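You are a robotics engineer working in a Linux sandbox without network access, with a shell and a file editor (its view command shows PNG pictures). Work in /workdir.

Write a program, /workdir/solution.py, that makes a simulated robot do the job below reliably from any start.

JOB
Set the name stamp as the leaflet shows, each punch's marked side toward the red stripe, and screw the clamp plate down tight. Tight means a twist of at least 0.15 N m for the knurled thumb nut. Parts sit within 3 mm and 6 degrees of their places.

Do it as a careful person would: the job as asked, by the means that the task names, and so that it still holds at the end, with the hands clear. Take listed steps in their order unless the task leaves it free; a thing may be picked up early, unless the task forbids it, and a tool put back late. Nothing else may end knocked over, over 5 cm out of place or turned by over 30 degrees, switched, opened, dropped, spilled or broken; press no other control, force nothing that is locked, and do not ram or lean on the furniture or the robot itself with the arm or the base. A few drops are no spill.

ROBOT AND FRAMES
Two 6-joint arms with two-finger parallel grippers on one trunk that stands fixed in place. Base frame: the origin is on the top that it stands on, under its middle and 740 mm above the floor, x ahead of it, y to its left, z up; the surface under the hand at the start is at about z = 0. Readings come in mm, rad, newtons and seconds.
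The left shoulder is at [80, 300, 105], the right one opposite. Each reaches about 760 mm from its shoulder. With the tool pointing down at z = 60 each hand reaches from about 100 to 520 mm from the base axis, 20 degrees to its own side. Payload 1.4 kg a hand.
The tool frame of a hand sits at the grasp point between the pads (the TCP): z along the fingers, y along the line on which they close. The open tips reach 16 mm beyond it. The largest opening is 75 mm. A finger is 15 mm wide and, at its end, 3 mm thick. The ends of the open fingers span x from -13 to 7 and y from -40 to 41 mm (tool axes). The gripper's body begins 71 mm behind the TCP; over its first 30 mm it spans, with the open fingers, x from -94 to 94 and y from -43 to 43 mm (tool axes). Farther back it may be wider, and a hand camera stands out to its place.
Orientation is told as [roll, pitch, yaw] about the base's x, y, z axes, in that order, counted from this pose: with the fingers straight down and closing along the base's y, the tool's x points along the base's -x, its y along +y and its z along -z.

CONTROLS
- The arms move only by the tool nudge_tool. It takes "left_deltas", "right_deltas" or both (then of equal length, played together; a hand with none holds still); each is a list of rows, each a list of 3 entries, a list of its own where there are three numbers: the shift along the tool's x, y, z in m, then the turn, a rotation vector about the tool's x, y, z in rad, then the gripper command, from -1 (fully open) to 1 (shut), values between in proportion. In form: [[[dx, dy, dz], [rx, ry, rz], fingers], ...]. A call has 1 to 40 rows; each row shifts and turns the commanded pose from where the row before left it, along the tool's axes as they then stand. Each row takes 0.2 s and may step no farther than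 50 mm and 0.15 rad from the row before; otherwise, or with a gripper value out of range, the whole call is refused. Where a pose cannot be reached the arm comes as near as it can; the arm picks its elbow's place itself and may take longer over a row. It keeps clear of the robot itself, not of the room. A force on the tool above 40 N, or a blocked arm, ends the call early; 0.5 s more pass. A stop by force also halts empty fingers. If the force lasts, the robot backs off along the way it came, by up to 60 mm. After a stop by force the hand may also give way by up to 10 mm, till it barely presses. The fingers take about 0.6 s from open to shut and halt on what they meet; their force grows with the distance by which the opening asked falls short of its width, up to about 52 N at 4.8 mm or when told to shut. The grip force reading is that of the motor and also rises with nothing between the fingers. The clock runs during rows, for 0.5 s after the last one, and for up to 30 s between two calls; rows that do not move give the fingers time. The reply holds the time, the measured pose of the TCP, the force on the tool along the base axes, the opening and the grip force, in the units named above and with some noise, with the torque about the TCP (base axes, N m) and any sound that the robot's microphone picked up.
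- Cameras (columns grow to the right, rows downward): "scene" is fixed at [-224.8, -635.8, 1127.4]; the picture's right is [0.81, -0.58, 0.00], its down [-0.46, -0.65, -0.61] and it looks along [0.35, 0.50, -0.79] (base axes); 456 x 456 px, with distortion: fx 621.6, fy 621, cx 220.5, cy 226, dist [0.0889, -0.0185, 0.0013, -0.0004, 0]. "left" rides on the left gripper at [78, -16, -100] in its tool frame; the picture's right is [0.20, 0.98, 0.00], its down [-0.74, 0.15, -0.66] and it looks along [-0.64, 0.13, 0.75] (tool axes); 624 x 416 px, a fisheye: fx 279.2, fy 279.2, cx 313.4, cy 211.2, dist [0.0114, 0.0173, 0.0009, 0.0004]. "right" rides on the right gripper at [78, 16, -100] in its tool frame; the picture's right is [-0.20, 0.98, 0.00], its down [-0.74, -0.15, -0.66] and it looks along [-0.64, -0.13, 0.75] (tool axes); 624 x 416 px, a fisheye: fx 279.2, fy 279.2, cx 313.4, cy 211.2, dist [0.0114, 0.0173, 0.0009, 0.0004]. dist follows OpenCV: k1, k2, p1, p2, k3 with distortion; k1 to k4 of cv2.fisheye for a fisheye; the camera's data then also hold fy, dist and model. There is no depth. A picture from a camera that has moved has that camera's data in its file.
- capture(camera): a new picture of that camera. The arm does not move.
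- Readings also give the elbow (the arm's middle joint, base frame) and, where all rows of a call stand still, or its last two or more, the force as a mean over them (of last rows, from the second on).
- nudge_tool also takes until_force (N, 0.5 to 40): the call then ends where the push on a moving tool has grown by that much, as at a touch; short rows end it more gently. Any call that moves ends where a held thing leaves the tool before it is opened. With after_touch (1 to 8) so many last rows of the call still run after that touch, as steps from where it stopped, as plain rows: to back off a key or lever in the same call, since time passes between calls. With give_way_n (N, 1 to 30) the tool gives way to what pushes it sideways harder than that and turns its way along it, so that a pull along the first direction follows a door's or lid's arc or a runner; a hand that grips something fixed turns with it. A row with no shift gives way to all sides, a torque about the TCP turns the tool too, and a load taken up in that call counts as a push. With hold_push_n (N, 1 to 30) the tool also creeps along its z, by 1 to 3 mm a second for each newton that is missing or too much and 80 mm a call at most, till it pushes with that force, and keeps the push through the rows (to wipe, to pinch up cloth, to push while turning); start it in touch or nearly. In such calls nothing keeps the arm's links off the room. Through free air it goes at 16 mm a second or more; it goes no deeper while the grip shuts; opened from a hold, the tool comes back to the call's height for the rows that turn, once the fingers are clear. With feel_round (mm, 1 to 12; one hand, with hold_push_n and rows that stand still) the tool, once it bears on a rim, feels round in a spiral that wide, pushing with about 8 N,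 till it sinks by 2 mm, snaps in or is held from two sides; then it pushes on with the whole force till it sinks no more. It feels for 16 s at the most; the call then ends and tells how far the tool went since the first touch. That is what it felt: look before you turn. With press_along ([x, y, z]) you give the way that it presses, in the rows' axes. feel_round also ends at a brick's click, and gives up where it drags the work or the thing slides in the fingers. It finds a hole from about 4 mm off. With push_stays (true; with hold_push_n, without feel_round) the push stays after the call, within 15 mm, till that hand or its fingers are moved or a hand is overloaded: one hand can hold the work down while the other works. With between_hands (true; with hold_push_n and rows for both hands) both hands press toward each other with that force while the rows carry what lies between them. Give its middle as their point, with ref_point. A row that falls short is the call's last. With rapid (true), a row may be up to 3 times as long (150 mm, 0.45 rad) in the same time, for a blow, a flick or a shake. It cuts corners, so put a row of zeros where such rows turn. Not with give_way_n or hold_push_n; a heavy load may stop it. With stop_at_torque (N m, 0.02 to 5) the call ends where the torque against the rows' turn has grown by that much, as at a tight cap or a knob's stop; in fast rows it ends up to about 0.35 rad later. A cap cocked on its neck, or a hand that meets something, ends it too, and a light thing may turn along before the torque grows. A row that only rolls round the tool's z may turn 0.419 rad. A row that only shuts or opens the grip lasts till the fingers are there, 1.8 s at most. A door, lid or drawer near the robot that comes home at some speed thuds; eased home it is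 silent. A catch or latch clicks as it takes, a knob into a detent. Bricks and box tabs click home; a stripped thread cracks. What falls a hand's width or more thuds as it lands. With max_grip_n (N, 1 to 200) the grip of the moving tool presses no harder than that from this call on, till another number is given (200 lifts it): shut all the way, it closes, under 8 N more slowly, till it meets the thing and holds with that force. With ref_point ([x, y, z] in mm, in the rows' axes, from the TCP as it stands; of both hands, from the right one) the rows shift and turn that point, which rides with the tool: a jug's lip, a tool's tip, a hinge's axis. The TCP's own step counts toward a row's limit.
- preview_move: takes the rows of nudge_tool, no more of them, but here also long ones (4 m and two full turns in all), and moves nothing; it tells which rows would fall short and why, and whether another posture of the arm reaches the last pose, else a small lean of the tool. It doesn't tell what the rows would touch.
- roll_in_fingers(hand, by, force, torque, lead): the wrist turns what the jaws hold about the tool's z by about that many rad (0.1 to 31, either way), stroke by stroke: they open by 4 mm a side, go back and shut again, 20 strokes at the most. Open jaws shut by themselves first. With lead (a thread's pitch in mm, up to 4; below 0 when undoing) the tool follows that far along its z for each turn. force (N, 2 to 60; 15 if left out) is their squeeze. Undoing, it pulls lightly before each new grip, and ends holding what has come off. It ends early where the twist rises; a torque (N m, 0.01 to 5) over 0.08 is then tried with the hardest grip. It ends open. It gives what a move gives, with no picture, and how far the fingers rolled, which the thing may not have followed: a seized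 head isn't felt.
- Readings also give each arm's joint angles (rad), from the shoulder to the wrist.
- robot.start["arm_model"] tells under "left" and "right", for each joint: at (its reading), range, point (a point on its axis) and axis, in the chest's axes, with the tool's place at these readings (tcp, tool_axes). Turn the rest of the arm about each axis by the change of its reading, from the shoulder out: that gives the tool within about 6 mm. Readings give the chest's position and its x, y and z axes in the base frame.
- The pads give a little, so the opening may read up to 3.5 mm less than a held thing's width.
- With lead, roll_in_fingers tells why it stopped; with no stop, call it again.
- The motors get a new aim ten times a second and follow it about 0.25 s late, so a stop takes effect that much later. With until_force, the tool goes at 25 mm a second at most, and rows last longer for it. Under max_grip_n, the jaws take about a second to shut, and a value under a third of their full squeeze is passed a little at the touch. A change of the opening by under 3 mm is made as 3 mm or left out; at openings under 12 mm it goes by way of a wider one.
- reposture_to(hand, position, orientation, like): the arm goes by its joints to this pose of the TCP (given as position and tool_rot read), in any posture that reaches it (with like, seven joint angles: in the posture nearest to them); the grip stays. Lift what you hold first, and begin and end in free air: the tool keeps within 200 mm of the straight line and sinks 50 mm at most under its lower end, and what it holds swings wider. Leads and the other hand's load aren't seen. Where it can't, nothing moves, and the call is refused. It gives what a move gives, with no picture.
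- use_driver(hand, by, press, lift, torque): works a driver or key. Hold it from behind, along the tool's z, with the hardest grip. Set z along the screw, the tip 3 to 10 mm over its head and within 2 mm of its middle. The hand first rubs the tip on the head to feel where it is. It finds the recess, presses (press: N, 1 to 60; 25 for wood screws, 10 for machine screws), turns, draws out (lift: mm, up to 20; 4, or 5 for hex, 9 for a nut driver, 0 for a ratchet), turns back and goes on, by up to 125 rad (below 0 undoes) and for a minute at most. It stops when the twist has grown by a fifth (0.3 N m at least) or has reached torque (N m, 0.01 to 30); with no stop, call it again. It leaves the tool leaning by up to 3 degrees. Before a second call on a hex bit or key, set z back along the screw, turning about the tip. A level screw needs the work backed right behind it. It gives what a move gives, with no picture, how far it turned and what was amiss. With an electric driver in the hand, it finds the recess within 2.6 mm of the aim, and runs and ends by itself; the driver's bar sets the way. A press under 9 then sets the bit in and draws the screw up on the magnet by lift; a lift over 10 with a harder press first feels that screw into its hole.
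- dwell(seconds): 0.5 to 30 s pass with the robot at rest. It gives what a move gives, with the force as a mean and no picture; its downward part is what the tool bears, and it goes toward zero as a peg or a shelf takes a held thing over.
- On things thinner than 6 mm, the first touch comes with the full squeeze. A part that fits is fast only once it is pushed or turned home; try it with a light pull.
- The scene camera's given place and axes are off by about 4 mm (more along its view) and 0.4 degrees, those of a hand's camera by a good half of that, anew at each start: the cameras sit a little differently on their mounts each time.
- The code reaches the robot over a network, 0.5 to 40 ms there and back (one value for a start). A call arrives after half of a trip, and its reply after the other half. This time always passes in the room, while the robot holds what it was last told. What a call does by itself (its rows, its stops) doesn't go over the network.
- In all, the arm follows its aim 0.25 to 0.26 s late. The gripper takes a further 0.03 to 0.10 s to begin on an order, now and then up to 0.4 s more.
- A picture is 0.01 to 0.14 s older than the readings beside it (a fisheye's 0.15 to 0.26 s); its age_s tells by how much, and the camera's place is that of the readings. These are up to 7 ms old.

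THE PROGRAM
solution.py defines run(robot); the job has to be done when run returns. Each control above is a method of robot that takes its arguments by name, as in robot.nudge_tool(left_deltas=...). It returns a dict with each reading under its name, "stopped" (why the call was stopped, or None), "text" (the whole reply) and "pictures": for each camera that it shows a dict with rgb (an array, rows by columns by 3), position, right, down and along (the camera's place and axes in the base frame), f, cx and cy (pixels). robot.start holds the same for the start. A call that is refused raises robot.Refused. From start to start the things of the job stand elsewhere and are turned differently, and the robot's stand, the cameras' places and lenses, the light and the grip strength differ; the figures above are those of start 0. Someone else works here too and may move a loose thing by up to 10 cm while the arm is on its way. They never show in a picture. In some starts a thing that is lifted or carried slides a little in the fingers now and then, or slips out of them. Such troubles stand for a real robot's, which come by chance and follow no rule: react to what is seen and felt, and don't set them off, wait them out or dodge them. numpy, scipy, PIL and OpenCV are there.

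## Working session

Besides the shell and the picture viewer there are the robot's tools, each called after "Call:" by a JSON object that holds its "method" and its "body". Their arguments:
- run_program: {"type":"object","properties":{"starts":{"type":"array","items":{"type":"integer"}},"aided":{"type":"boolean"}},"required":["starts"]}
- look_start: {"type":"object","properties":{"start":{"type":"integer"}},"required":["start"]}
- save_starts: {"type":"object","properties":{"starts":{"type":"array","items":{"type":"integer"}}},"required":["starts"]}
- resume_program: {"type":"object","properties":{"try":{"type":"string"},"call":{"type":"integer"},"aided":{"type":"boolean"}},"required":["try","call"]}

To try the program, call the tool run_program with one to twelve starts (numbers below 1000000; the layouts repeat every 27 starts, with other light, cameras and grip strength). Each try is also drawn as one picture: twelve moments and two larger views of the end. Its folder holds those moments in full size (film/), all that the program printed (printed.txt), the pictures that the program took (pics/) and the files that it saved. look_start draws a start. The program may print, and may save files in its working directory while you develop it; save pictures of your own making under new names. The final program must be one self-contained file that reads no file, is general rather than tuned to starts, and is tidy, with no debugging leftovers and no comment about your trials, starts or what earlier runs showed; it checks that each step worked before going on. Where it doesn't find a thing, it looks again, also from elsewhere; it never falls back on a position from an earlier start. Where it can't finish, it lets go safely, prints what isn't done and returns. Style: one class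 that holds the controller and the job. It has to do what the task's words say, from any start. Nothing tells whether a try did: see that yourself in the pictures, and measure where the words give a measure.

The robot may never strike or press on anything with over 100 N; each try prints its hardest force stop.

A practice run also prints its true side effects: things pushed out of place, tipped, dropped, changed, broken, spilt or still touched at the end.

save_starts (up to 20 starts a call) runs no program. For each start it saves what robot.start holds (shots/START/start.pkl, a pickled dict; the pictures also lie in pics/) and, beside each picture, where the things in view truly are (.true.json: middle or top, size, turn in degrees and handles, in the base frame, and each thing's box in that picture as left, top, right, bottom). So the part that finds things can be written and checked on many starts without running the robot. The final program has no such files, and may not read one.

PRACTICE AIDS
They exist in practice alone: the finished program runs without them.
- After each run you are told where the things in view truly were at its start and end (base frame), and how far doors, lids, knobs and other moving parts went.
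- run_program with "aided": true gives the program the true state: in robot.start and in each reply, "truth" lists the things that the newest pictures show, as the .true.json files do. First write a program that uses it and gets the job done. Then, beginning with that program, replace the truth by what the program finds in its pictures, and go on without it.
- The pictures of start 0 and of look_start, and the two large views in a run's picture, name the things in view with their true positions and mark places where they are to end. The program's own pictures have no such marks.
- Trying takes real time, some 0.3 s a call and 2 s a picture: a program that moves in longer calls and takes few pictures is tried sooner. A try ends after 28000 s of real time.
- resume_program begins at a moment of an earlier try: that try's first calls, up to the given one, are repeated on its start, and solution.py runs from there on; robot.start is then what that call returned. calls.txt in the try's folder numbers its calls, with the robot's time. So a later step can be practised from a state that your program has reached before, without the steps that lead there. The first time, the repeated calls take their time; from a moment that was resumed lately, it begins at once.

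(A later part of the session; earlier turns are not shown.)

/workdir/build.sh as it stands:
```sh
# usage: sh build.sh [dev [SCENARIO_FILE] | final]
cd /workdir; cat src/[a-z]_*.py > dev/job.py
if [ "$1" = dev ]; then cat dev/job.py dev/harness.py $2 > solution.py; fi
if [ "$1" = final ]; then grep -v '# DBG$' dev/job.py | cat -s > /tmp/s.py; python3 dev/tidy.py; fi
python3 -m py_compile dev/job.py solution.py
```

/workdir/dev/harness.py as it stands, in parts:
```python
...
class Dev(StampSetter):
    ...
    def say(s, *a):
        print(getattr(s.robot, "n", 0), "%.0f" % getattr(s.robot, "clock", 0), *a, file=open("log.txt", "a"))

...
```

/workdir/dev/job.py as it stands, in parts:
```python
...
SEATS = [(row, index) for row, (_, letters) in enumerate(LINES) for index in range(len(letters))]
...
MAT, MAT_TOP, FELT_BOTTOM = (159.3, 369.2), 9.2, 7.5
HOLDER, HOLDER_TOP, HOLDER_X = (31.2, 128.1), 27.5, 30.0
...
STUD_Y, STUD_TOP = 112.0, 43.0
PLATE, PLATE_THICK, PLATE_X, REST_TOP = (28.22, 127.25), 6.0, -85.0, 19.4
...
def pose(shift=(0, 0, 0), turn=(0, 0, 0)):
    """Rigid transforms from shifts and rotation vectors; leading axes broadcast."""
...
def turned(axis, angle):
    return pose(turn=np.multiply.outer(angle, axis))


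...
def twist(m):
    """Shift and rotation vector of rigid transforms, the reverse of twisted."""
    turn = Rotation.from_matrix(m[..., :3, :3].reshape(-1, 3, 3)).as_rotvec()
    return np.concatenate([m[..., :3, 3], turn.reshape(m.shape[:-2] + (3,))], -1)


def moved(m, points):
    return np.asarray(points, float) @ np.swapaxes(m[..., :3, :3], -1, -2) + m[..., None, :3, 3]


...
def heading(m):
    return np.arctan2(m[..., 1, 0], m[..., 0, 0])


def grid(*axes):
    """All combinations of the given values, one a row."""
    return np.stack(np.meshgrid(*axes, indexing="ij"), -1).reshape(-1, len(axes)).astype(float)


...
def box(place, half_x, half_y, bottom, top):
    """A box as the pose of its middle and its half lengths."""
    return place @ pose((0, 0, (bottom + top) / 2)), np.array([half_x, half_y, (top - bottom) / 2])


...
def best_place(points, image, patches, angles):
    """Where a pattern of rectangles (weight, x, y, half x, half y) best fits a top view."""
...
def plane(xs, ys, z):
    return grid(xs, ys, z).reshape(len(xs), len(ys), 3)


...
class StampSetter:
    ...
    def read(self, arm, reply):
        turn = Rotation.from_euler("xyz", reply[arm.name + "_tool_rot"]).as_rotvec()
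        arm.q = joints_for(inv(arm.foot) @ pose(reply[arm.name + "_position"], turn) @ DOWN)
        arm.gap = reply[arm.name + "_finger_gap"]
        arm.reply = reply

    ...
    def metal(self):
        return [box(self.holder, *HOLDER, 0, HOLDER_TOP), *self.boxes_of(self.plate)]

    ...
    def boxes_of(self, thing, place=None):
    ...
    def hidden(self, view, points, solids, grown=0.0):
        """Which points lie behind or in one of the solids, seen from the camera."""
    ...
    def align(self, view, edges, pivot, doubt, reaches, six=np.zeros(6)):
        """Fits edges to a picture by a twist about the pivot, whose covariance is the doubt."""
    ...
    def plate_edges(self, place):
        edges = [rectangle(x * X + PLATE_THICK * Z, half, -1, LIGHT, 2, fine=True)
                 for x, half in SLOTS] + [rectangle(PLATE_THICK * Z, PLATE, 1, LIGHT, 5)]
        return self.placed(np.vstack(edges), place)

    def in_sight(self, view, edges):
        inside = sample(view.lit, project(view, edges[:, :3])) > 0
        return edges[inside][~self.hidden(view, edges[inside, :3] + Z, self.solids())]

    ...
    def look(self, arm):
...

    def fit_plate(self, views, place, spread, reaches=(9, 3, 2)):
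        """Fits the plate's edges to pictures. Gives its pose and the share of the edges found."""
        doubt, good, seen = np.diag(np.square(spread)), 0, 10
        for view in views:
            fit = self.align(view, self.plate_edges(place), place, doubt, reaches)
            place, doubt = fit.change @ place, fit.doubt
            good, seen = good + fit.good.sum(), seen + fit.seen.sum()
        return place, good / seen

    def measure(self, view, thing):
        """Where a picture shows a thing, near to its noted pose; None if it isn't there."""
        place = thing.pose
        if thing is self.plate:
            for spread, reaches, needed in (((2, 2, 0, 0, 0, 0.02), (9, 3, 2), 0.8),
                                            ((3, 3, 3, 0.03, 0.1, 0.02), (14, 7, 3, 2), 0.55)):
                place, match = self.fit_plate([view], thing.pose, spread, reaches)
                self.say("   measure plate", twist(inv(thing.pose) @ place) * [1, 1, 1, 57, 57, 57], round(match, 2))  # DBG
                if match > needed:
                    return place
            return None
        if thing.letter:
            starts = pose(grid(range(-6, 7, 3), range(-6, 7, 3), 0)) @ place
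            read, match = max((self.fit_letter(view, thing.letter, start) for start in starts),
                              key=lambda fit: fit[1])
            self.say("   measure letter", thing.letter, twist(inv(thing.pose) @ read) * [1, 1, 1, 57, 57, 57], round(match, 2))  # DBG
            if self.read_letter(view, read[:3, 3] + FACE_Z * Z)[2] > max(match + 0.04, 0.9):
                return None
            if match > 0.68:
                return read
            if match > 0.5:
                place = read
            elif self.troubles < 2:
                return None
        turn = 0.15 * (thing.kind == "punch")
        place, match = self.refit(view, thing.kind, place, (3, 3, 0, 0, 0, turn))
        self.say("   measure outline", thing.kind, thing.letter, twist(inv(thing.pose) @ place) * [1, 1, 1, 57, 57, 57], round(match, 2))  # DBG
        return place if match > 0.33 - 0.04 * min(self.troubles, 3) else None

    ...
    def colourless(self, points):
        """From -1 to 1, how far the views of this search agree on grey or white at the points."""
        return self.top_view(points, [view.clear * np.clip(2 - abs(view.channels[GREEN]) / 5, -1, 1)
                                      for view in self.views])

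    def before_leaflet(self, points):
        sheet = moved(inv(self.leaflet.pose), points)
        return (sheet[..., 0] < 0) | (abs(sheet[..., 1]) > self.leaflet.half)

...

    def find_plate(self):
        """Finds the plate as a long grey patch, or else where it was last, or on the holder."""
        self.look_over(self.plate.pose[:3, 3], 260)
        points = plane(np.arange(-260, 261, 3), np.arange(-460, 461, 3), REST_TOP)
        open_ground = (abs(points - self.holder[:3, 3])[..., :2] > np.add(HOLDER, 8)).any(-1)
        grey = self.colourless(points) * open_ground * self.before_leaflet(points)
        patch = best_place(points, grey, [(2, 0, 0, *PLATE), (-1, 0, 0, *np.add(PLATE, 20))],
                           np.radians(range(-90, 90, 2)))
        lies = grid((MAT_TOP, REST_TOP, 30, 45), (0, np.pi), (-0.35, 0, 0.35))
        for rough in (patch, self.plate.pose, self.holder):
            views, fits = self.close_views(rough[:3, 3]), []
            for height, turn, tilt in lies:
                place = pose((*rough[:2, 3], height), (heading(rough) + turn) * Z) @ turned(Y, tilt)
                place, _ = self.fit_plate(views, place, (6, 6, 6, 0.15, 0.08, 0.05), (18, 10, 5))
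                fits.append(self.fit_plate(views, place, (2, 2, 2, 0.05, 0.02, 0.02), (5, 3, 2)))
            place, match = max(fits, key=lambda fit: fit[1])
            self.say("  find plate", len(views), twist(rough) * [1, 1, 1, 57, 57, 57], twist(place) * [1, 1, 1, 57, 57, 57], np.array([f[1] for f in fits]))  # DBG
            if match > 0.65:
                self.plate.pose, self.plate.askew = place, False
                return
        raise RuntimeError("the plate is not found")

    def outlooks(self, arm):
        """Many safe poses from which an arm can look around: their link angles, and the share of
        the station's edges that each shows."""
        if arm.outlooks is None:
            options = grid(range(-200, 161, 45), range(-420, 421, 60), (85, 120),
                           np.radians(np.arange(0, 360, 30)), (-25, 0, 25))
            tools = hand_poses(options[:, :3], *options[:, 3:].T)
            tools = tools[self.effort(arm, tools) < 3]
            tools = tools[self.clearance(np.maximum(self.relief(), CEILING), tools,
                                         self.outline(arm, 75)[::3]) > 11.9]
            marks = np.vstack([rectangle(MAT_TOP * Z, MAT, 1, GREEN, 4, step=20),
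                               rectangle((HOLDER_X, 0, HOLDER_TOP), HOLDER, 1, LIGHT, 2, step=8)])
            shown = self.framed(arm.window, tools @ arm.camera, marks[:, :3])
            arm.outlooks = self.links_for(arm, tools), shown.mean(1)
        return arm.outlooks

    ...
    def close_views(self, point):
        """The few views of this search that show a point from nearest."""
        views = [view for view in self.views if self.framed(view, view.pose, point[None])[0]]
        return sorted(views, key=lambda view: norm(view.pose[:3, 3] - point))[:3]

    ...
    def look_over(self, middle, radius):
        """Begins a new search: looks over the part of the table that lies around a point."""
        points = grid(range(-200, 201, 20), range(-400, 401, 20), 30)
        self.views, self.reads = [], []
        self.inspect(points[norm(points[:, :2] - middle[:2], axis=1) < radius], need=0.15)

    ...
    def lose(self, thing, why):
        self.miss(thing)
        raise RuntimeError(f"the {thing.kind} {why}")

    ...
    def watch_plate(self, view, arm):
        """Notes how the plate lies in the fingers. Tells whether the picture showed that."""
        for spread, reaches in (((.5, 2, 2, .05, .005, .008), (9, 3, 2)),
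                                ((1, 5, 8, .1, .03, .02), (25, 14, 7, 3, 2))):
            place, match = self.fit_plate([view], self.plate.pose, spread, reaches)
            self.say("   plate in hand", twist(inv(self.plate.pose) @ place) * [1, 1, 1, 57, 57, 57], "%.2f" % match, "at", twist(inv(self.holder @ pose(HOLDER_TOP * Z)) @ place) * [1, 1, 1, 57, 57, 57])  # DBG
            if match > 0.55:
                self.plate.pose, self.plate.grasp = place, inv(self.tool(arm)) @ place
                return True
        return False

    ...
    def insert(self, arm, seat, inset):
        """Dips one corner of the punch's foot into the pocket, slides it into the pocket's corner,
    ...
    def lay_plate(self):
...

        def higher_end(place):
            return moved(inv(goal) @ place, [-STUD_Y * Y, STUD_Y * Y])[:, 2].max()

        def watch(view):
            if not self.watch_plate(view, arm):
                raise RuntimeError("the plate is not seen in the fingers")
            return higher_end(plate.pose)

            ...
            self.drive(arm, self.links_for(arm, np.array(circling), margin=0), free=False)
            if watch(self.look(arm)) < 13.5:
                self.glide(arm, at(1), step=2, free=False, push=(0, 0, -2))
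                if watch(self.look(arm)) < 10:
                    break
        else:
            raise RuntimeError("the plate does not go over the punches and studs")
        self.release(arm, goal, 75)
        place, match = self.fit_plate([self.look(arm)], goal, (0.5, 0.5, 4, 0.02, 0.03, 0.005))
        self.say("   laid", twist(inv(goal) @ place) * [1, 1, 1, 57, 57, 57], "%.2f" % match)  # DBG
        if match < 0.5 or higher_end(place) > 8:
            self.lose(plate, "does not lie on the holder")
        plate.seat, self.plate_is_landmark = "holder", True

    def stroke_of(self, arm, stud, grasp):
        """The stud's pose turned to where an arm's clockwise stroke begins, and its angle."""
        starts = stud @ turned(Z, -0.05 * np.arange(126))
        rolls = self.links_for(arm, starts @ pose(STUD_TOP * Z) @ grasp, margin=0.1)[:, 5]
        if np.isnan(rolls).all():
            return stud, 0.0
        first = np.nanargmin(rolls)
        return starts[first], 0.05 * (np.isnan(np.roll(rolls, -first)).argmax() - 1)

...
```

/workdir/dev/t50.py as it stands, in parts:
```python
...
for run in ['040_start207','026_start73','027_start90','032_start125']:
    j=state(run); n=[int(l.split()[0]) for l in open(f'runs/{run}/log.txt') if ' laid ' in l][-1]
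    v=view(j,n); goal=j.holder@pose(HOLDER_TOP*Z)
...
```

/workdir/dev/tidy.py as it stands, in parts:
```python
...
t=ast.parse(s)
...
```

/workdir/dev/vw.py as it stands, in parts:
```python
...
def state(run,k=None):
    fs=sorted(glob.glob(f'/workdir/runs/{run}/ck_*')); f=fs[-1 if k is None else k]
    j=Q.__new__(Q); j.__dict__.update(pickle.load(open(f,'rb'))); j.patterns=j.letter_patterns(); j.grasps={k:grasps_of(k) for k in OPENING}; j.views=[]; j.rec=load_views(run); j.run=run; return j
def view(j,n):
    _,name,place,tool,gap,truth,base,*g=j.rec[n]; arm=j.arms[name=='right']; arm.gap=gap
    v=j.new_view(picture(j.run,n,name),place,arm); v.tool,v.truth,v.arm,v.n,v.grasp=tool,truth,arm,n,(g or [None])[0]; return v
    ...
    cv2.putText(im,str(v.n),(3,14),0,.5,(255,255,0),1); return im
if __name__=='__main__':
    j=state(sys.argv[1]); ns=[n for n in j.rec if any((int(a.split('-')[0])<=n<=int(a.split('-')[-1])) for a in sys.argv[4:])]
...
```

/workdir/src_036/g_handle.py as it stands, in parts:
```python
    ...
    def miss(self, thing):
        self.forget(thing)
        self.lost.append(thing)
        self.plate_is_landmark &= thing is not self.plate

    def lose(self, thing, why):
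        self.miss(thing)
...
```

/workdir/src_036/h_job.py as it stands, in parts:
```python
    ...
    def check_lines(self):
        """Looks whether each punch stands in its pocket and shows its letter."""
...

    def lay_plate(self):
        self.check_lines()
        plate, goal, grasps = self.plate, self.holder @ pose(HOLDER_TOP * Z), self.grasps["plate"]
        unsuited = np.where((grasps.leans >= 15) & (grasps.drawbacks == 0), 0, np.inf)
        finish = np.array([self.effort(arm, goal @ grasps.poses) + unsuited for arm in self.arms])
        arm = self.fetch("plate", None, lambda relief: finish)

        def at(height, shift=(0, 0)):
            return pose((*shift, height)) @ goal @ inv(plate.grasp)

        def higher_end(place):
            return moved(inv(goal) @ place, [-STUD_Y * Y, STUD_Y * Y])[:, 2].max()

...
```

View /workdir/v/a.png

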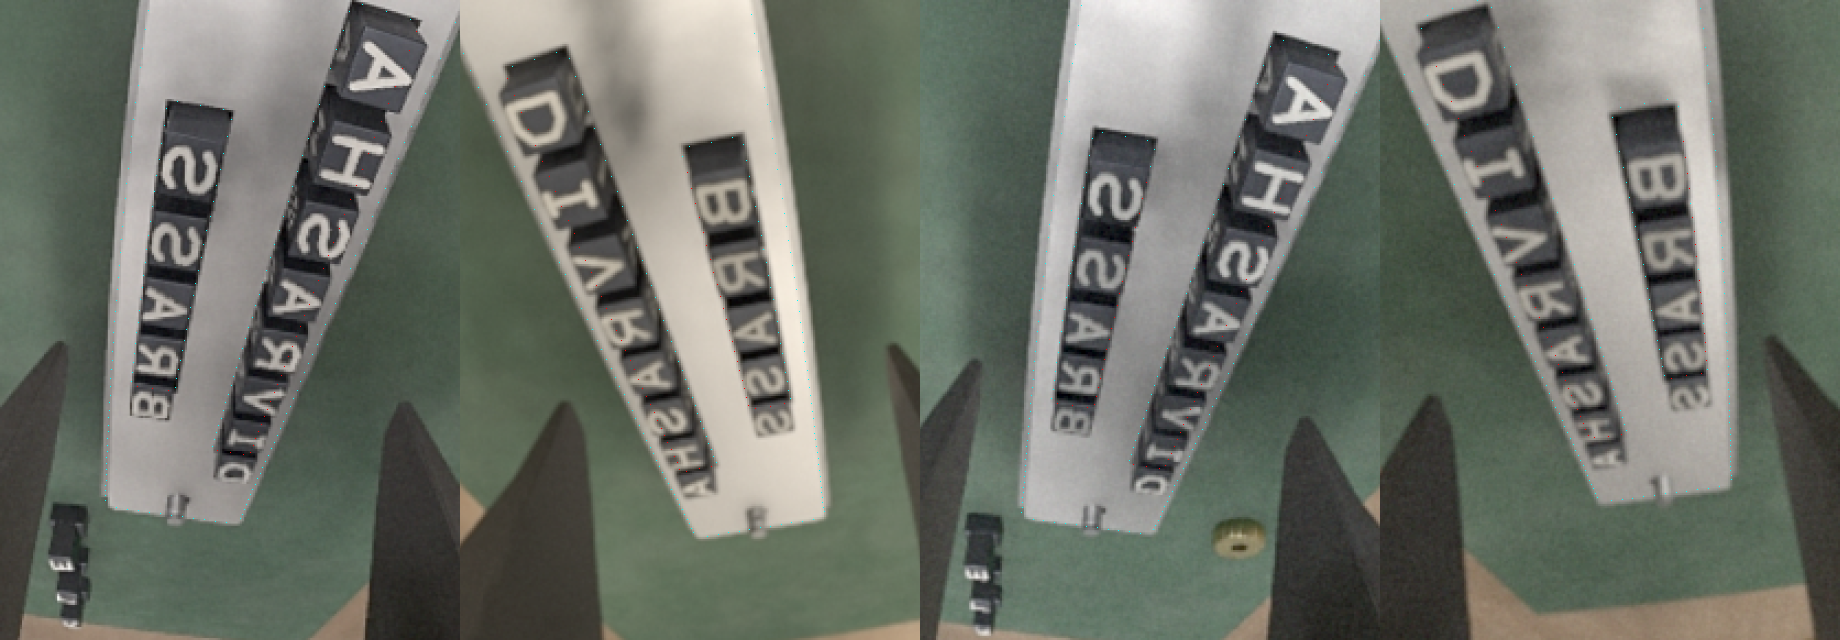

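```bash
cd /workdir && nproc && cat > dev/t51.py <<'EOF'
import sys,os; sys.path.insert(0,'dev')
from vw import *
import multiprocessing as mp
def telling(j,view,place):
    edges=j.plate_edges(place); pts=edges[:,:3]
    punches=[b for t in j.things if t.kind=='punch' and t.seat for b in j.boxes_of(t)]
    beyond=2*pts-view.pose[:3,3]
    drop=j.hidden(view,pts,punches)|(edges[:,10]==0)&j.hidden(view,beyond,[box(j.holder,*HOLDER,0,HOLDER_TOP)])
    return edges[~drop]
def fit2(j,views,place,spread,reaches=(9,3,2)):
    doubt,good,seen=np.diag(np.square(spread)),0,10
    for v in views:
        f=j.align(v,telling(j,v,place),place,doubt,reaches); place,doubt=f.change@place,f.doubt
        good,seen=good+f.good.sum(),seen+f.seen.sum()
    return place,good/seen,seen
def he(goal,place): return moved(inv(goal)@place,[-STUD_Y*Y,STUD_Y*Y])[:,2].max()
def one(run):
    try:
        j=state(run); L=open(f'runs/{run}/log.txt').read().split('\n')
        n=[int(l.split()[0]) for l in L if ' laid ' in l][-1]
        n0=[int(l.split()[0]) for l in L if 'measure plate' in l and int(l.split()[0])<n][-1]
        hand=[(int(l.split()[0])) for l in L if 'plate in hand' in l and n0<int(l.split()[0])<n]
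        if sum(bool(t.seat) and t.kind=='punch' for t in j.things)<13: return None
        goal=j.holder@pose(HOLDER_TOP*Z); res=[]
        before=[k for k in j.rec if k<=n0][-3:]; after=[k for k in j.rec if k>n][:4]
        for tag,ks in (('laid',[n]),('none',before),('hand',hand),('after',after)):
            for k in ks:
                v=view(j,k); sp=(0.5,0.5,4,0.02,0.03,0.005)
                p,m=j.fit_plate([v],goal,sp); p2,m2,s2=fit2(j,[v],goal,sp); p3,m3,s3=fit2(j,[v],goal,(0.5,0.5,2,0.01,0.01,0.005),(3,2))
                res.append((run,tag,k,m,he(goal,p),m2,he(goal,p2),s2,m3,he(goal,p3)))
        return res
    except Exception as e: return str((run,repr(e)))
if __name__=='__main__':
    runs=sorted(f.split('/')[1] for f in glob.glob('runs/0[2-4]*/log.txt') if ' laid ' in open(f).read() and f>'runs/025')
    with mp.Pool(os.cpu_count()) as P: R=P.map(one,runs)
    print([r for r in R if isinstance(r,str)])
    R=[x for r in R if isinstance(r,list) for x in r]; pickle.dump(R,open('dev/pl.pkl','wb'))
    for tag in('laid','none','hand','after'):
        A=np.array([r[3:] for r in R if r[1]==tag]); print(tag,len(A),' old m, old h, new m, new h, seen, fine m, fine h'); print(np.percentile(A,[0,5,50,95,100],axis=0))
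EOF
OMP_NUM_THREADS=1 timeout 550 python3 dev/t51.py
```

```text
2
[]
laid 53  old m, old h, new m, new h, seen, fine m, fine h
[[  0.51   1.77   0.82  -0.22  89.     0.82  -0.25]
 [  0.56   4.35   0.83   0.01  91.     0.83   0.06]
 [  0.63   6.63   0.88   0.57 111.     0.88   0.56]
 [  0.71   7.52   0.9    0.88 112.     0.9    0.86]
 [  0.79   7.69   0.91   1.02 112.     0.91   1.01]]
none 159  old m, old h, new m, new h, seen, fine m, fine h
[[  0.    -5.93   0.    -6.04  10.     0.    -4.8 ]
 [  0.2   -5.03   0.3   -4.79  68.     0.13  -3.93]
 [  0.47   3.39   0.58  -3.41  92.     0.47  -1.76]
 [  0.67  14.33   0.79  -0.47 125.     0.75   0.66]
 [  0.78  15.76   0.81   0.26 159.     0.78   1.81]]
hand 212  old m, old h, new m, new h, seen, fine m, fine h
[[  0.08  -8.19   0.02  -5.22  61.     0.02  -2.06]
 [  0.15  -4.98   0.06  -3.97  81.     0.06  -1.48]
 [  0.31   4.55   0.7    3.2   94.     0.44   1.86]
 [  0.82  10.24   0.91   8.53 139.     0.91   6.77]
 [  0.88  10.95   0.92  19.1  146.     0.92   8.28]]
after 172  old m, old h, new m, new h, seen, fine m, fine h
[[  0.    -4.44   0.    -1.43  10.     0.    -0.86]
 [  0.36  -0.29   0.    -0.27  10.     0.    -0.29]
 [  0.72   0.77   0.7    0.28  47.     0.69   0.19]
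 [  0.8    8.19   0.9    1.44 113.8    0.9    0.94]
 [  0.85  12.78   0.92   2.15 151.     0.92   1.37]]
```

```bash
cd /workdir && diff -r src src_036 && echo "src unchanged" ; python3 - <<'EOF'
import re
def sub(f,a,b):
    s=open(f).read(); assert s.count(a)==1,(f,s.count(a),a); open(f,'w').write(s.replace(a,b))
sub('src/d_vision.py','''    def in_sight(self, view, edges):
''','''    def distinct(self, view, edges):
        """Those edges of the laid plate that stand out: no punch hides them, and its outline does
        not have the holder's like metal behind it."""
        points, of_slots = edges[:, :3], edges[:, 10] > 0
        punches = [solid for thing in self.things if thing.seat in SEATS
                   for solid in self.boxes_of(thing)]
        backed = self.hidden(view, 2 * points - view.pose[:3, 3], self.metal()[:1])
        return edges[~self.hidden(view, points, punches) & (of_slots | ~backed)]

    def in_sight(self, view, edges):
''')
sub('src/d_vision.py','''    def fit_plate(self, views, place, spread, reaches=(9, 3, 2)):''','''    def fit_plate(self, views, place, spread, reaches=(9, 3, 2), laid=False):''')
sub('src/d_vision.py','''            fit = self.align(view, self.plate_edges(place), place, doubt, reaches)
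''','''            edges = self.plate_edges(place)
            edges = self.distinct(view, edges) if laid else edges
            fit = self.align(view, edges, place, doubt, reaches)
''')
sub('src/d_vision.py','''        return place, good / seen

''','''        return place, good / seen

    def higher_end(self, place):
        """How far the higher end of a plate in this pose is above the holder."""
        return moved(inv(self.holder) @ place, [-STUD_Y * Y, STUD_Y * Y])[:, 2].max() - HOLDER_TOP

    def note_laid(self, views):
        """Tells whether pictures show the plate down on the set punches, and notes it if so."""
        if sum(thing.seat in SEATS for thing in self.things) < len(SEATS):
            return False
        goal = self.holder @ pose(HOLDER_TOP * Z)
        place, match = self.fit_plate(views, goal, (0.5, 0.5, 4, 0.02, 0.03, 0.005), laid=True)
        self.say("   laid", len(views), twist(inv(goal) @ place) * [1, 1, 1, 57, 57, 57], "%.2f %.1f" % (match, self.higher_end(place)))  # DBG
        if match < 0.7 or not -1.5 < self.higher_end(place) < 5:
            return False
        self.plate.pose, self.plate.seat, self.plate_is_landmark = goal, "holder", True
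        return True

''')
s=open('src/f_search.py').read()
a=s.index('    def find_plate(self):'); b=s.index('    def outlooks(self, arm):')
s=s[:a]+'''    def note_plate_near(self, rough):
        """Tells whether the plate lies near a pose, level or tilted, and notes it if so."""
        views, fits = self.close_views(rough[:3, 3]), []
        for height, turn, tilt in grid((MAT_TOP, REST_TOP, 30, 45), (0, np.pi), (-0.35, 0, 0.35)):
            place = pose((*rough[:2, 3], height), (heading(rough) + turn) * Z) @ turned(Y, tilt)
            place, _ = self.fit_plate(views, place, (6, 6, 6, 0.15, 0.08, 0.05), (18, 10, 5))
            fits.append(self.fit_plate(views, place, (2, 2, 2, 0.05, 0.02, 0.02), (5, 3, 2)))
        place, match = max(fits, key=lambda fit: fit[1])
        self.say("  find plate", len(views), twist(rough) * [1, 1, 1, 57, 57, 57], twist(place) * [1, 1, 1, 57, 57, 57], np.array([f[1] for f in fits]))  # DBG
        if match > 0.65:
            self.plate.pose, self.plate.askew = place, False
        return match > 0.65

    def find_plate(self):
        """Finds the plate as a long grey patch in the open, or else laid in its place, or else
        askew where it was last or on the holder."""
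        self.look_over(self.plate.pose[:3, 3], 260)
        points = plane(np.arange(-260, 261, 3), np.arange(-460, 461, 3), REST_TOP)
        open_ground = (abs(points - self.holder[:3, 3])[..., :2] > np.add(HOLDER, 8)).any(-1)
        grey = self.colourless(points) * open_ground * self.before_leaflet(points)
        patch = best_place(points, grey, [(2, 0, 0, *PLATE), (-1, 0, 0, *np.add(PLATE, 20))],
                           np.radians(range(-90, 90, 2)))
        if not (self.note_plate_near(patch) or self.note_laid(self.close_views(self.holder[:3, 3]))
                or self.note_plate_near(self.plate.pose) or self.note_plate_near(self.holder)):
            raise RuntimeError("the plate is not found")

'''+s[b:]
open('src/f_search.py','w').write(s)
sub('src/h_job.py','''        def higher_end(place):
            return moved(inv(goal) @ place, [-STUD_Y * Y, STUD_Y * Y])[:, 2].max()

''','')
sub('src/h_job.py','return higher_end(plate.pose)','return self.higher_end(plate.pose)')
s=open('src/h_job.py').read()
a=s.index('        place, match = self.fit_plate([self.look(arm)], goal'); b=s.index('    def stroke_of(')
s=s[:a]+'''        if not self.note_laid([self.look(arm)]):
            self.lose(plate, "does not lie on the holder")

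'''+s[b:]
open('src/h_job.py','w').write(s)
EOF
sh build.sh; diff -r src_036 src | head -150; for f in check_lines fetch look_over inspect screw_nut empty_hands; do awk -v f="$f" '$0 ~ "    def "f"\\(" {p=1; print; next} p && /^    def |^    # /{exit} p{print}' dev/job.py; done
```

```text
src unchanged
diff -r src_036/d_vision.py src/d_vision.py
163a164,172
>     def distinct(self, view, edges):
>         """Those edges of the laid plate that stand out: no punch hides them, and its outline does
>         not have the holder's like metal behind it."""
>         points, of_slots = edges[:, :3], edges[:, 10] > 0
>         punches = [solid for thing in self.things if thing.seat in SEATS
>                    for solid in self.boxes_of(thing)]
>         backed = self.hidden(view, 2 * points - view.pose[:3, 3], self.metal()[:1])
>         return edges[~self.hidden(view, points, punches) & (of_slots | ~backed)]
> 
447c456
<     def fit_plate(self, views, place, spread, reaches=(9, 3, 2)):
---
>     def fit_plate(self, views, place, spread, reaches=(9, 3, 2), laid=False):
451c460,462
<             fit = self.align(view, self.plate_edges(place), place, doubt, reaches)
---
>             edges = self.plate_edges(place)
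>             edges = self.distinct(view, edges) if laid else edges
>             fit = self.align(view, edges, place, doubt, reaches)
454a466,481
> 
>     def higher_end(self, place):
>         """How far the higher end of a plate in this pose is above the holder."""
>         return moved(inv(self.holder) @ place, [-STUD_Y * Y, STUD_Y * Y])[:, 2].max() - HOLDER_TOP
> 
>     def note_laid(self, views):
>         """Tells whether pictures show the plate down on the set punches, and notes it if so."""
>         if sum(thing.seat in SEATS for thing in self.things) < len(SEATS):
>             return False
>         goal = self.holder @ pose(HOLDER_TOP * Z)
>         place, match = self.fit_plate(views, goal, (0.5, 0.5, 4, 0.02, 0.03, 0.005), laid=True)
>         self.say("   laid", len(views), twist(inv(goal) @ place) * [1, 1, 1, 57, 57, 57], "%.2f %.1f" % (match, self.higher_end(place)))  # DBG
>         if match < 0.7 or not -1.5 < self.higher_end(place) < 5:
>             return False
>         self.plate.pose, self.plate.seat, self.plate_is_landmark = goal, "holder", True
>         return True
diff -r src_036/f_search.py src/f_search.py
44a45,57
>     def note_plate_near(self, rough):
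>         """Tells whether the plate lies near a pose, level or tilted, and notes it if so."""
>         views, fits = self.close_views(rough[:3, 3]), []
>         for height, turn, tilt in grid((MAT_TOP, REST_TOP, 30, 45), (0, np.pi), (-0.35, 0, 0.35)):
>             place = pose((*rough[:2, 3], height), (heading(rough) + turn) * Z) @ turned(Y, tilt)
>             place, _ = self.fit_plate(views, place, (6, 6, 6, 0.15, 0.08, 0.05), (18, 10, 5))
>             fits.append(self.fit_plate(views, place, (2, 2, 2, 0.05, 0.02, 0.02), (5, 3, 2)))
>         place, match = max(fits, key=lambda fit: fit[1])
>         self.say("  find plate", len(views), twist(rough) * [1, 1, 1, 57, 57, 57], twist(place) * [1, 1, 1, 57, 57, 57], np.array([f[1] for f in fits]))  # DBG
>         if match > 0.65:
>             self.plate.pose, self.plate.askew = place, False
>         return match > 0.65
> 
46c59,60
<         """Finds the plate as a long grey patch, or else where it was last, or on the holder."""
---
>         """Finds the plate as a long grey patch in the open, or else laid in its place, or else
>         askew where it was last or on the holder."""
53,65c67,69
<         lies = grid((MAT_TOP, REST_TOP, 30, 45), (0, np.pi), (-0.35, 0, 0.35))
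<         for rough in (patch, self.plate.pose, self.holder):
<             views, fits = self.close_views(rough[:3, 3]), []
<             for height, turn, tilt in lies:
<                 place = pose((*rough[:2, 3], height), (heading(rough) + turn) * Z) @ turned(Y, tilt)
<                 place, _ = self.fit_plate(views, place, (6, 6, 6, 0.15, 0.08, 0.05), (18, 10, 5))
<                 fits.append(self.fit_plate(views, place, (2, 2, 2, 0.05, 0.02, 0.02), (5, 3, 2)))
<             place, match = max(fits, key=lambda fit: fit[1])
<             self.say("  find plate", len(views), twist(rough) * [1, 1, 1, 57, 57, 57], twist(place) * [1, 1, 1, 57, 57, 57], np.array([f[1] for f in fits]))  # DBG
<             if match > 0.65:
<                 self.plate.pose, self.plate.askew = place, False
<                 return
<         raise RuntimeError("the plate is not found")
---
>         if not (self.note_plate_near(patch) or self.note_laid(self.close_views(self.holder[:3, 3]))
>                 or self.note_plate_near(self.plate.pose) or self.note_plate_near(self.holder)):
>             raise RuntimeError("the plate is not found")
diff -r src_036/h_job.py src/h_job.py
95,97d94
<         def higher_end(place):
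<             return moved(inv(goal) @ place, [-STUD_Y * Y, STUD_Y * Y])[:, 2].max()
< 
101c98
<             return higher_end(plate.pose)
---
>             return self.higher_end(plate.pose)
118,120c115
<         place, match = self.fit_plate([self.look(arm)], goal, (0.5, 0.5, 4, 0.02, 0.03, 0.005))
<         self.say("   laid", twist(inv(goal) @ place) * [1, 1, 1, 57, 57, 57], "%.2f" % match)  # DBG
<         if match < 0.5 or higher_end(place) > 8:
---
>         if not self.note_laid([self.look(arm)]):
122d116
<         plate.seat, self.plate_is_landmark = "holder", True
    def check_lines(self):
        """Looks whether each punch stands in its pocket and shows its letter."""
        self.views, doubtful = [], [thing for thing in self.things if thing.seat]
        for _ in range(3):
            self.inspect(np.array([punch.pose[:3, 3] + FACE_Z * Z for punch in doubtful]), need=0.3)
            doubtful = [punch for punch in doubtful if not any(
                place is not None and norm((place - punch.pose)[:3, 3]) < 4 for place in (
                    self.measure(view, punch) for view in self.close_views(punch.pose[:3, 3])))]
            if not doubtful:
                return
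        self.lose(doubtful[0], "does not stand in its pocket")

    def fetch(self, kind, letter, finish):
        """Gets a thing into a hand, in a grasp that the finish allows. Gives the arm."""
        for _ in range(24):
            if kind != "plate" and not self.loose(kind, letter):
                self.search()
            things = [self.plate] if kind == "plate" else self.loose(kind, letter)
            if not things:
                raise RuntimeError(f"no {kind} {letter or ''} was found")
            for thing in things:
                if thing.letter and not thing.sided:
                    self.find_marked_side(thing)
            link = min((self.plan(thing, finish) for thing in things), key=lambda link: link.cost)
            if not np.isfinite(link.cost):
                self.rescue(link.thing)
                continue
            if not all(self.permitted(link.arm, place @ link.grasp)
                       for place in (link.thing.pose, link.stopover) if place is not None):
                continue
            self.pick(link.arm, link.thing, link.grasp)
            if link.stopover is None:
                return link.arm
            self.put(link.arm, link.stopover)
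        raise RuntimeError(f"the {kind} could not be brought into a good grasp")

    def look_over(self, middle, radius):
        """Begins a new search: looks over the part of the table that lies around a point."""
        points = grid(range(-200, 201, 20), range(-400, 401, 20), 30)
        self.views, self.reads = [], []
        self.inspect(points[norm(points[:, :2] - middle[:2], axis=1) < radius], need=0.15)

    def inspect(self, points, normal=Z, need=0.5):
        """Looks from places that this search has not used yet till the points are seen well."""
        cameras = [self.tool(arm, self.outlooks(arm)[0]) @ arm.camera for arm in self.arms]
        offers = [self.sharpness(*pair, points, normal) for pair in zip(self.arms, cameras)]
        wanted, eyes = np.full(len(points), need), [view.pose[:3, 3] for view in self.views]
        for _ in range(4 + len(points) // 25):
            choices = []
            for arm, places, offer in zip(self.arms, cameras, offers):
                (links, shown), gain = arm.outlooks, np.minimum(offer, wanted).sum(1) / need
                for eye in eyes:
                    gain[norm(places[:, :3, 3] - eye, axis=1) < 45] = 0
                gain[(gain < 0.3 + len(points) / 150) | (shown < 0.1)] = 0
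                worth = gain * (1 + shown) / (3 + 1.5 * abs(links - arm.q).max(1) + 8 * arm.parked)
                choices.append((worth.max(), arm, worth.argmax(), places, offer))
            worth, arm, index, places, offer = max(choices, key=lambda choice: choice[0])
            if worth <= 0:
                return
            eyes.append(places[index, :3, 3])
            if self.look_from(arm, arm.outlooks[0][index]):
                wanted = np.maximum(wanted - offer[index], 0)

    def screw_nut(self, side):
        stud, grasps = self.holder @ pose((0, side * STUD_Y, 0)), self.grasps["nut"]
        costs = self.stroke_costs(stud, NUT_LEANS)
        if not any(thing.seat == side for thing in self.things):
            finish = np.full((2, len(grasps.leans)), np.inf)
            for lean, cost in zip(NUT_LEANS, costs.T):
                finish[:, (grasps.leans == lean) & (grasps.drawbacks == 0)] = cost[:, None]
            self.start_nut(self.fetch("nut", None, lambda relief: finish), stud, side)
        arm, lean = lowest(costs)
        nut = next(thing for thing in self.things if thing.seat == side)
        self.tighten(self.arms[arm], nut, stud, hand_poses(9 * Z, 0, NUT_LEANS[lean], 10))
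        self.tight.append(side)

    def empty_hands(self):
        for arm in self.arms:
            if arm.held:
                self.grip(arm, 0)
                if self.holds(arm, arm.held):
                    self.put_aside(arm)
                else:
                    self.miss(arm.held)
                    arm.held = None
```

```bash
cd /workdir && for f in forget rescue pick put_aside put; do awk -v f="$f" '$0 ~ "    def "f"\\(" {p=1; print; next} p && /^    def |^    # /{exit} p{print}' dev/job.py; done; grep -n "find_again\|find_plate" dev/job.py; cat dev/sc5.py; cat dev/sc_r.py
```

```text
    def forget(self, thing):
        self.things = [other for other in self.things if other is not thing]

    def rescue(self, thing):
        """Gets a thing out of a corner in which no square grasp reaches it."""
        if thing is self.plate:
            middle = moved(thing.pose, [PLATE_THICK / 2 * Z])[0]
            yaws = heading(thing.pose) + np.radians((90, 270))
        else:
            points = moved(thing.pose, body(thing.kind))
            middle = np.maximum(points.mean(0), (-np.inf, -np.inf, points[:, 2].max() - 8))
            yaws = np.radians(range(0, 360, 10))
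        yaws, leans, backs = grid(yaws, range(-55, 56, 5), (0, 3, 6, 9)).T
        relief, opening = self.relief(but=[thing]), ASKEW_OPENING[thing.kind]
        tools = hand_poses(middle, yaws, leans, backs + 10)
        skews = np.arccos(np.minimum(abs(tools[:, :3, 1] @ thing.pose[:3, :3]).max(1), 1))
        for _ in range(8):
            costs = np.array([self.effort(arm, tools) for arm in self.arms])
            costs += backs / 2 + 10 * skews
            for row, arm in zip(costs, self.arms):
                self.add_crowding(row, relief, tools, self.outline(arm, opening))
            costs += 3 * self.troubles * self.random.random(costs.shape)
            a, g = lowest(costs)
            self.say("  rescue", thing.letter or thing.kind, middle, "%.1f" % costs[a, g], self.arms[a].name, yaws[g] * 57.3, leans[g], backs[g], skews[g] * 57.3)  # DBG
            if np.isfinite(costs[a, g]) and self.permitted(self.arms[a], tools[g]):
                thing.askew = True
                self.pick(self.arms[a], thing, inv(thing.pose) @ tools[g])
                return self.put_aside(self.arms[a])
        self.lose(thing, "can't be reached")

    def pick(self, arm, thing, grasp):
        """Looks at a thing from above, grips it, notes how it is held, and lifts it."""
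        opening = arm.opening = self.opening_for(arm, thing, thing.pose @ grasp)
        place = self.measure(self.hover(arm, thing.pose @ grasp), thing)
        if place is None:
            self.lose(thing, "is no longer where it was seen")
        thing.pose, goal = place, place @ grasp
        near = pose((np.ptp(corners(self.boxes_of(thing)[-1])[:, 2]) + 3) * Z) @ goal
        self.descend(arm, self.above(arm, goal), near, within=2.0)
        self.descend(arm, goal, within=1.0)
        self.say("   at grasp", twist(inv(goal) @ self.tool(arm)) * [1, 1, 1, 57, 57, 57])  # DBG
        if norm((self.tool(arm) - goal)[:3, 3]) > 7:
            raise RuntimeError(f"the hand does not get down to the {thing.kind}")
        self.grip(arm, 0)
        if thing.letter and not thing.askew and arm.gap > 2 * FOOT[1] - 2:
            # The fingers have caught the foot instead of the shank.
            self.grip(arm, opening)
            self.glide(arm, pose(2.5 * Z) @ goal, step=1.5)
            self.grip(arm, 0)
        if arm.reply["stopped"] or not self.holds(arm, thing):
            self.grip(arm, opening)
            self.lose(thing, "was missed by the fingers")
        arm.picked_at = self.tool(arm)
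        thing.grasp = inv(arm.picked_at) @ thing.pose
        if thing.kind == "punch" and not thing.askew:
            # The pads turn a punch square to themselves.
            axis = thing.grasp[:3, abs(thing.grasp[1, :3]).argmax()]
            squaring = pose(turn=np.cross(axis, Y) * np.sign(axis[1]))
            thing.grasp = about(10 * Z, squaring) @ thing.grasp
        if thing.kind == "plate":
            self.plate_is_landmark = False
        else:
            thing.grasp[1, 3] -= moved(thing.grasp, body(thing.kind))[:, 1].mean()
        thing.pose, arm.held = self.tool(arm) @ thing.grasp, thing
        self.say("   holds", arm.gap, twist(inv(goal) @ thing.pose @ inv(thing.grasp)) * [1, 1, 1, 57, 57, 57])  # DBG
        self.rise(arm)

    def put_aside(self, arm):
        """Puts what a hand holds down on the nearest good place, or else back where it was."""
        thing, relief = arm.held, self.relief(but=[arm.held])
        places = self.stopovers(thing, relief)
        tools = places @ inv(thing.grasp)
        costs = self.effort(arm, tools, thing.kind)
        self.add_crowding(costs, relief, tools, self.outline(arm, self.least_opening(thing)))
        upward = thing.pose[2, :3] if thing.askew else Z
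        costs += 40 * (1 - places[:, 2, :3] @ upward)
        costs += norm(tools - self.tool(arm), axis=(1, 2)) / 100
        back = arm.picked_at @ thing.grasp
        self.put(arm, places[costs.argmin()] if costs.min() < np.inf else back, doubtful=True)

    def put(self, arm, place, doubtful=False):
        """Puts what a hand holds down. Where its pose is in doubt, it is looked at anew."""
        thing = arm.held
        view = self.hover(arm, place @ inv(thing.grasp))
        if thing.kind == "plate":
            self.watch_plate(view, arm)
        else:
            self.has_slid(view, arm)
        goal = place @ inv(thing.grasp)
        if not self.descend(arm, self.above(arm, goal), pose(4 * Z) @ goal, within=3.0):
            self.glide(arm, pose(-1.5 * Z) @ goal, step=1.5, free=False)
        off = (self.tool(arm) @ thing.grasp - place)[:3, 3]
        self.say("   put", off)  # DBG
        self.release(arm, pose(off * (1, 1, 0)) @ place, self.least_opening(thing))
        if doubtful or abs(place[2, 2]) < 0.99 or (thing.kind == "punch" and not thing.letter):
            self.forget(thing)
            self.find_again(thing, 30)

1263:    def find_plate(self):
1450:    def find_again(self, thing, radius):
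1453:            return self.find_plate()
1723:            self.find_again(thing, 30)
1820:            self.find_again(thing, 125)


class Sabotage(Dev):
    """drops punches close over the holder, among those that are seated"""
    done = ()

    def insert(s, arm, seat, inset):
        if seat in ((0, 2), (0, 5), (1, 0), (1, 2), (1, 4)) and seat not in s.done:
            s.done += (seat,)
            r = np.random.default_rng(int(abs(s.robot.start["left_position"][0]) * 10) + s.count)
            xy = s.pocket(*seat)[:2, 3] + r.uniform(-1, 1, 2) * r.choice([6, 15, 25])
            s.hover(arm, pose(np.r_[xy - arm.held.pose[:2, 3], 0]) @ s.tool(arm))
            s.say("SABOTAGE", arm.held.kind, arm.held.letter, arm.held.pose[:3, 3])
            s.grip(arm, 40)
            s.troubles = 0
            raise RuntimeError("sabotage")
        return super().insert(arm, seat, inset)

    def open_steps(s):
        return [t for t in super().open_steps() if "nut" not in t[0]]


Scenario, LIMIT = Sabotage, 2300


CKS = {1020: "031_start110/ck_16_554", 1064: "031_start125/ck_20_595", 941: "031_start114/ck_14_502", 1138: "031_start111/ck_20_649"}
_run = run


def run(robot):
    global RESUME, LIMIT
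    t = min(CKS, key=lambda t: abs(t - robot.start["clock"]))
    RESUME, LIMIT = "/workdir/runs/%s.pkl" % CKS[t], t + 330
    _run(robot)
```

```bash
cd /workdir && python3 - <<'EOF'
def sub(f,a,b):
    s=open(f).read(); assert s.count(a)==1,(f,s.count(a),a); open(f,'w').write(s.replace(a,b))
sub('src/g_handle.py','''        self.lost.append(thing)
        self.plate_is_landmark &= thing is not self.plate
''','''        self.lost.append(thing)
        if thing is self.plate:
            thing.seat, self.plate_is_landmark = None, False
''')
sub('src/g_handle.py','''        if thing.kind == "plate":
            self.plate_is_landmark = False
''','''        if thing.kind == "plate":
            thing.seat, self.plate_is_landmark = None, False
''')
sub('src/h_job.py','''    def lay_plate(self):
        self.check_lines()
''','''    def lay_plate(self):
        if self.plate.seat:
            return
        self.check_lines()
''')
EOF
sh build.sh
cat > dev/t52.py <<'EOF'
import sys,os; sys.path.insert(0,'dev')
from vw import *
import multiprocessing as mp
def he(j,views):
    goal=j.holder@pose(HOLDER_TOP*Z); p,m=j.fit_plate(views,goal,(0.5,0.5,4,0.02,0.03,0.005),laid=True)
    j.say=lambda *a:None
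    return m,j.higher_end(p),j.note_laid(views),len(views)
def one(run):
    try:
        j=state(run); L=open(f'runs/{run}/log.txt').read().split('\n'); res=[]
        if sum(t.seat in SEATS for t in j.things)<13: return res
        num=lambda key:[int(l.split()[0]) for l in L if key in l]
        laid=num(' laid '); n=laid[-1] if laid else 1e9
        if laid: res.append((run,'laid',n,*he(j,[view(j,n)])))
        # searches with the plate not in place
        for k in sorted(set(num('find plate'))):
            if k<n and k>num('== the clamp plate')[0]:
                j.views=[view(j,q) for q in j.rec if k-24<=q<=k]; j.views=[v for v in j.views if v.grasp is None]
                res.append((run,'lost',k,*he(j,j.close_views(j.holder[:3,3]))))
        # looks before the plate is picked
        a=num('== the clamp plate')[0]; b=[k for k in num('measure plate') if k>a]
        if b:
            j.views=[view(j,q) for q in j.rec if a<=q<=b[0]]
            res.append((run,'none',a,*he(j,j.close_views(j.holder[:3,3]))))
        # searches with the plate in place
        for k in sorted(set(num('strays nut'))):
            if k>n:
                j.views=[view(j,q) for q in j.rec if max(k-24,n+1)<=q<=k]; j.views=[v for v in j.views if v.grasp is None]
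                res.append((run,'home',k,*he(j,j.close_views(j.holder[:3,3]))))
        return res
    except Exception as e: return str((run,repr(e)))
if __name__=='__main__':
    runs=sorted(f.split('/')[1] for f in glob.glob('runs/0[2-4]*/log.txt') if '== the clamp plate' in open(f).read() and f>'runs/025')
    with mp.Pool(2) as P: R=P.map(one,runs)
    print([r for r in R if isinstance(r,str)])
    R=[x for r in R if isinstance(r,list) for x in r]
    for tag in('laid','none','lost','home'):
        S=[r for r in R if r[1]==tag]; A=np.array([r[3:] for r in S],float); print(tag,len(A),'accepted',int(A[:,2].sum())); print(np.percentile(A[:,:2],[0,5,50,95,100],axis=0).T)
        want=tag in('laid','home')
        for r in S:
            if r[5]!=want: print('   ',r[0],r[2],'%.2f %.1f'%r[3:5],r[6])
EOF
OMP_NUM_THREADS=1 timeout 570 python3 dev/t52.py
```

```text
[]
laid 53 accepted 53
[[ 0.82  0.83  0.88  0.9   0.91]
 [-0.22  0.01  0.57  0.88  1.02]]
none 56 accepted 0
[[ 0.3   0.36  0.64  0.79  0.82]
 [-6.07 -4.8  -2.16 -0.45  0.73]]
lost 52 accepted 0
[[ 0.25  0.3   0.49  0.74  0.82]
 [-6.65 -5.81 -4.53 -1.99 10.85]]
home 72 accepted 66
[[ 0.    0.    0.91  0.96  0.97]
 [-0.24 -0.01  0.37  0.93  1.88]]
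    025_start27 906 0.00 0.0 0
    025_start28 439 0.00 0.0 0
    025_start28 517 0.00 0.0 0
    025_start32 611 0.00 0.0 0
    025_start34 447 0.00 0.0 0
    025_start34 535 0.54 0.7 1
```

```bash
cd /workdir && grep -n "== the clamp plate" runs/040_start207/log.txt; sed -n 449,451p runs/040_start207/calls.txt; cat > dev/sc6.py <<'EOF'


class Sabotage(Dev):
    """rejects the laid plate once"""
    done = False

    def note_laid(s, views):
        if not s.done:
            s.done = True
            s.say("SABOTAGE rejected")
            return False
        return super().note_laid(views)

    def open_steps(s):
        return [t for t in super().open_steps() if "right nut" not in t[0]]


Scenario, LIMIT, RESUME = Sabotage, 1400, "/workdir/runs/040_start207/ck_14_450.pkl"
EOF
sh build.sh dev dev/sc6.py
```

```text
196:450 853 == the clamp plate real 576 cpu 42 MB 374
449 850.7 s nudge_tool
450 852.6 s nudge_tool
451 856.3 s nudge_tool
```

Call:
{"method": "resume_program", "body": {"try": "040_start207", "call": 450, "aided": true}}

```text
start 207: the program ran to its end; ended at 1111 s after 134 calls; force stops 0; side effects: none; picture: runs/045_start207/film.png
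truly, at the start (base frame, mm): letter punch middle [137.0, -28.0, 25.0], turned -22.0 degrees; letter punch middle [399.0, 230.0, 25.0], turned 77.0 degrees; letter punch middle [113.0, 15.0, 16.0], turned -3.0 degrees; letter punch middle [434.0, 149.0, 25.0], turned -32.0 degrees; letter punch middle [168.0, -299.0, 25.0], turned 52.0 degrees; letter punch middle [406.0, -11.0, 25.0], turned 77.0 degrees; letter punch middle [277.0, -348.0, 25.0], turned 169.0 degrees; letter punch middle [274.0, 366.0, 25.0], turned -114.0 degrees; letter punch middle [417.0, -86.0, 25.0], turned 49.0 degrees; letter punch middle [154.0, 252.0, 25.0], turned -76.0 degrees; letter punch middle [404.0, 192.0, 25.0], turned 115.0 degrees; letter punch middle [187.0, -155.0, 25.0], turned -20.0 degrees; letter punch middle [266.0, -143.0, 25.0], turned 45.0 degrees; clamp plate middle [210.0, 0.0, 22.0], turned -90.0 degrees; knurled thumb nut middle [313.0, 229.0, 14.0], turned -97.0 degrees; knurled thumb nut middle [459.0, 20.0, 12.0], turned 57.0 degrees
truly, at the end (base frame, mm): letter punch middle [340.0, -28.0, 31.0], turned -91.0 degrees; letter punch middle [340.0, -9.0, 31.0], turned -90.0 degrees; letter punch middle [310.0, 0.0, 31.0], turned -91.0 degrees; letter punch middle [310.0, 38.0, 31.0], turned -91.0 degrees; letter punch middle [340.0, 48.0, 31.0], turned -90.0 degrees; letter punch middle [340.0, 10.0, 31.0], turned -90.0 degrees; letter punch middle [310.0, -19.0, 31.0], turned -90.0 degrees; letter punch middle [340.0, 67.0, 31.0], turned -90.0 degrees; letter punch middle [340.0, 29.0, 31.0], turned -90.0 degrees; letter punch middle [310.0, 19.0, 31.0], turned -90.0 degrees; clamp plate middle [325.0, 1.0, 30.0], turned -90.0 degrees; knurled thumb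 nut middle [325.0, 112.0, 38.0], turned 80.0 degrees; knurled thumb nut middle [460.0, 20.0, 12.0], turned 54.0 degrees; spare punch middle [276.0, -276.0, 25.0], turned -85.0 degrees; spare punch middle [276.0, -228.0, 25.0], turned -93.0 degrees; spare punch middle [276.0, -180.0, 25.0], turned -84.0 degrees
Trouble with the clamp plate: the plate does not lie on the holder.
```

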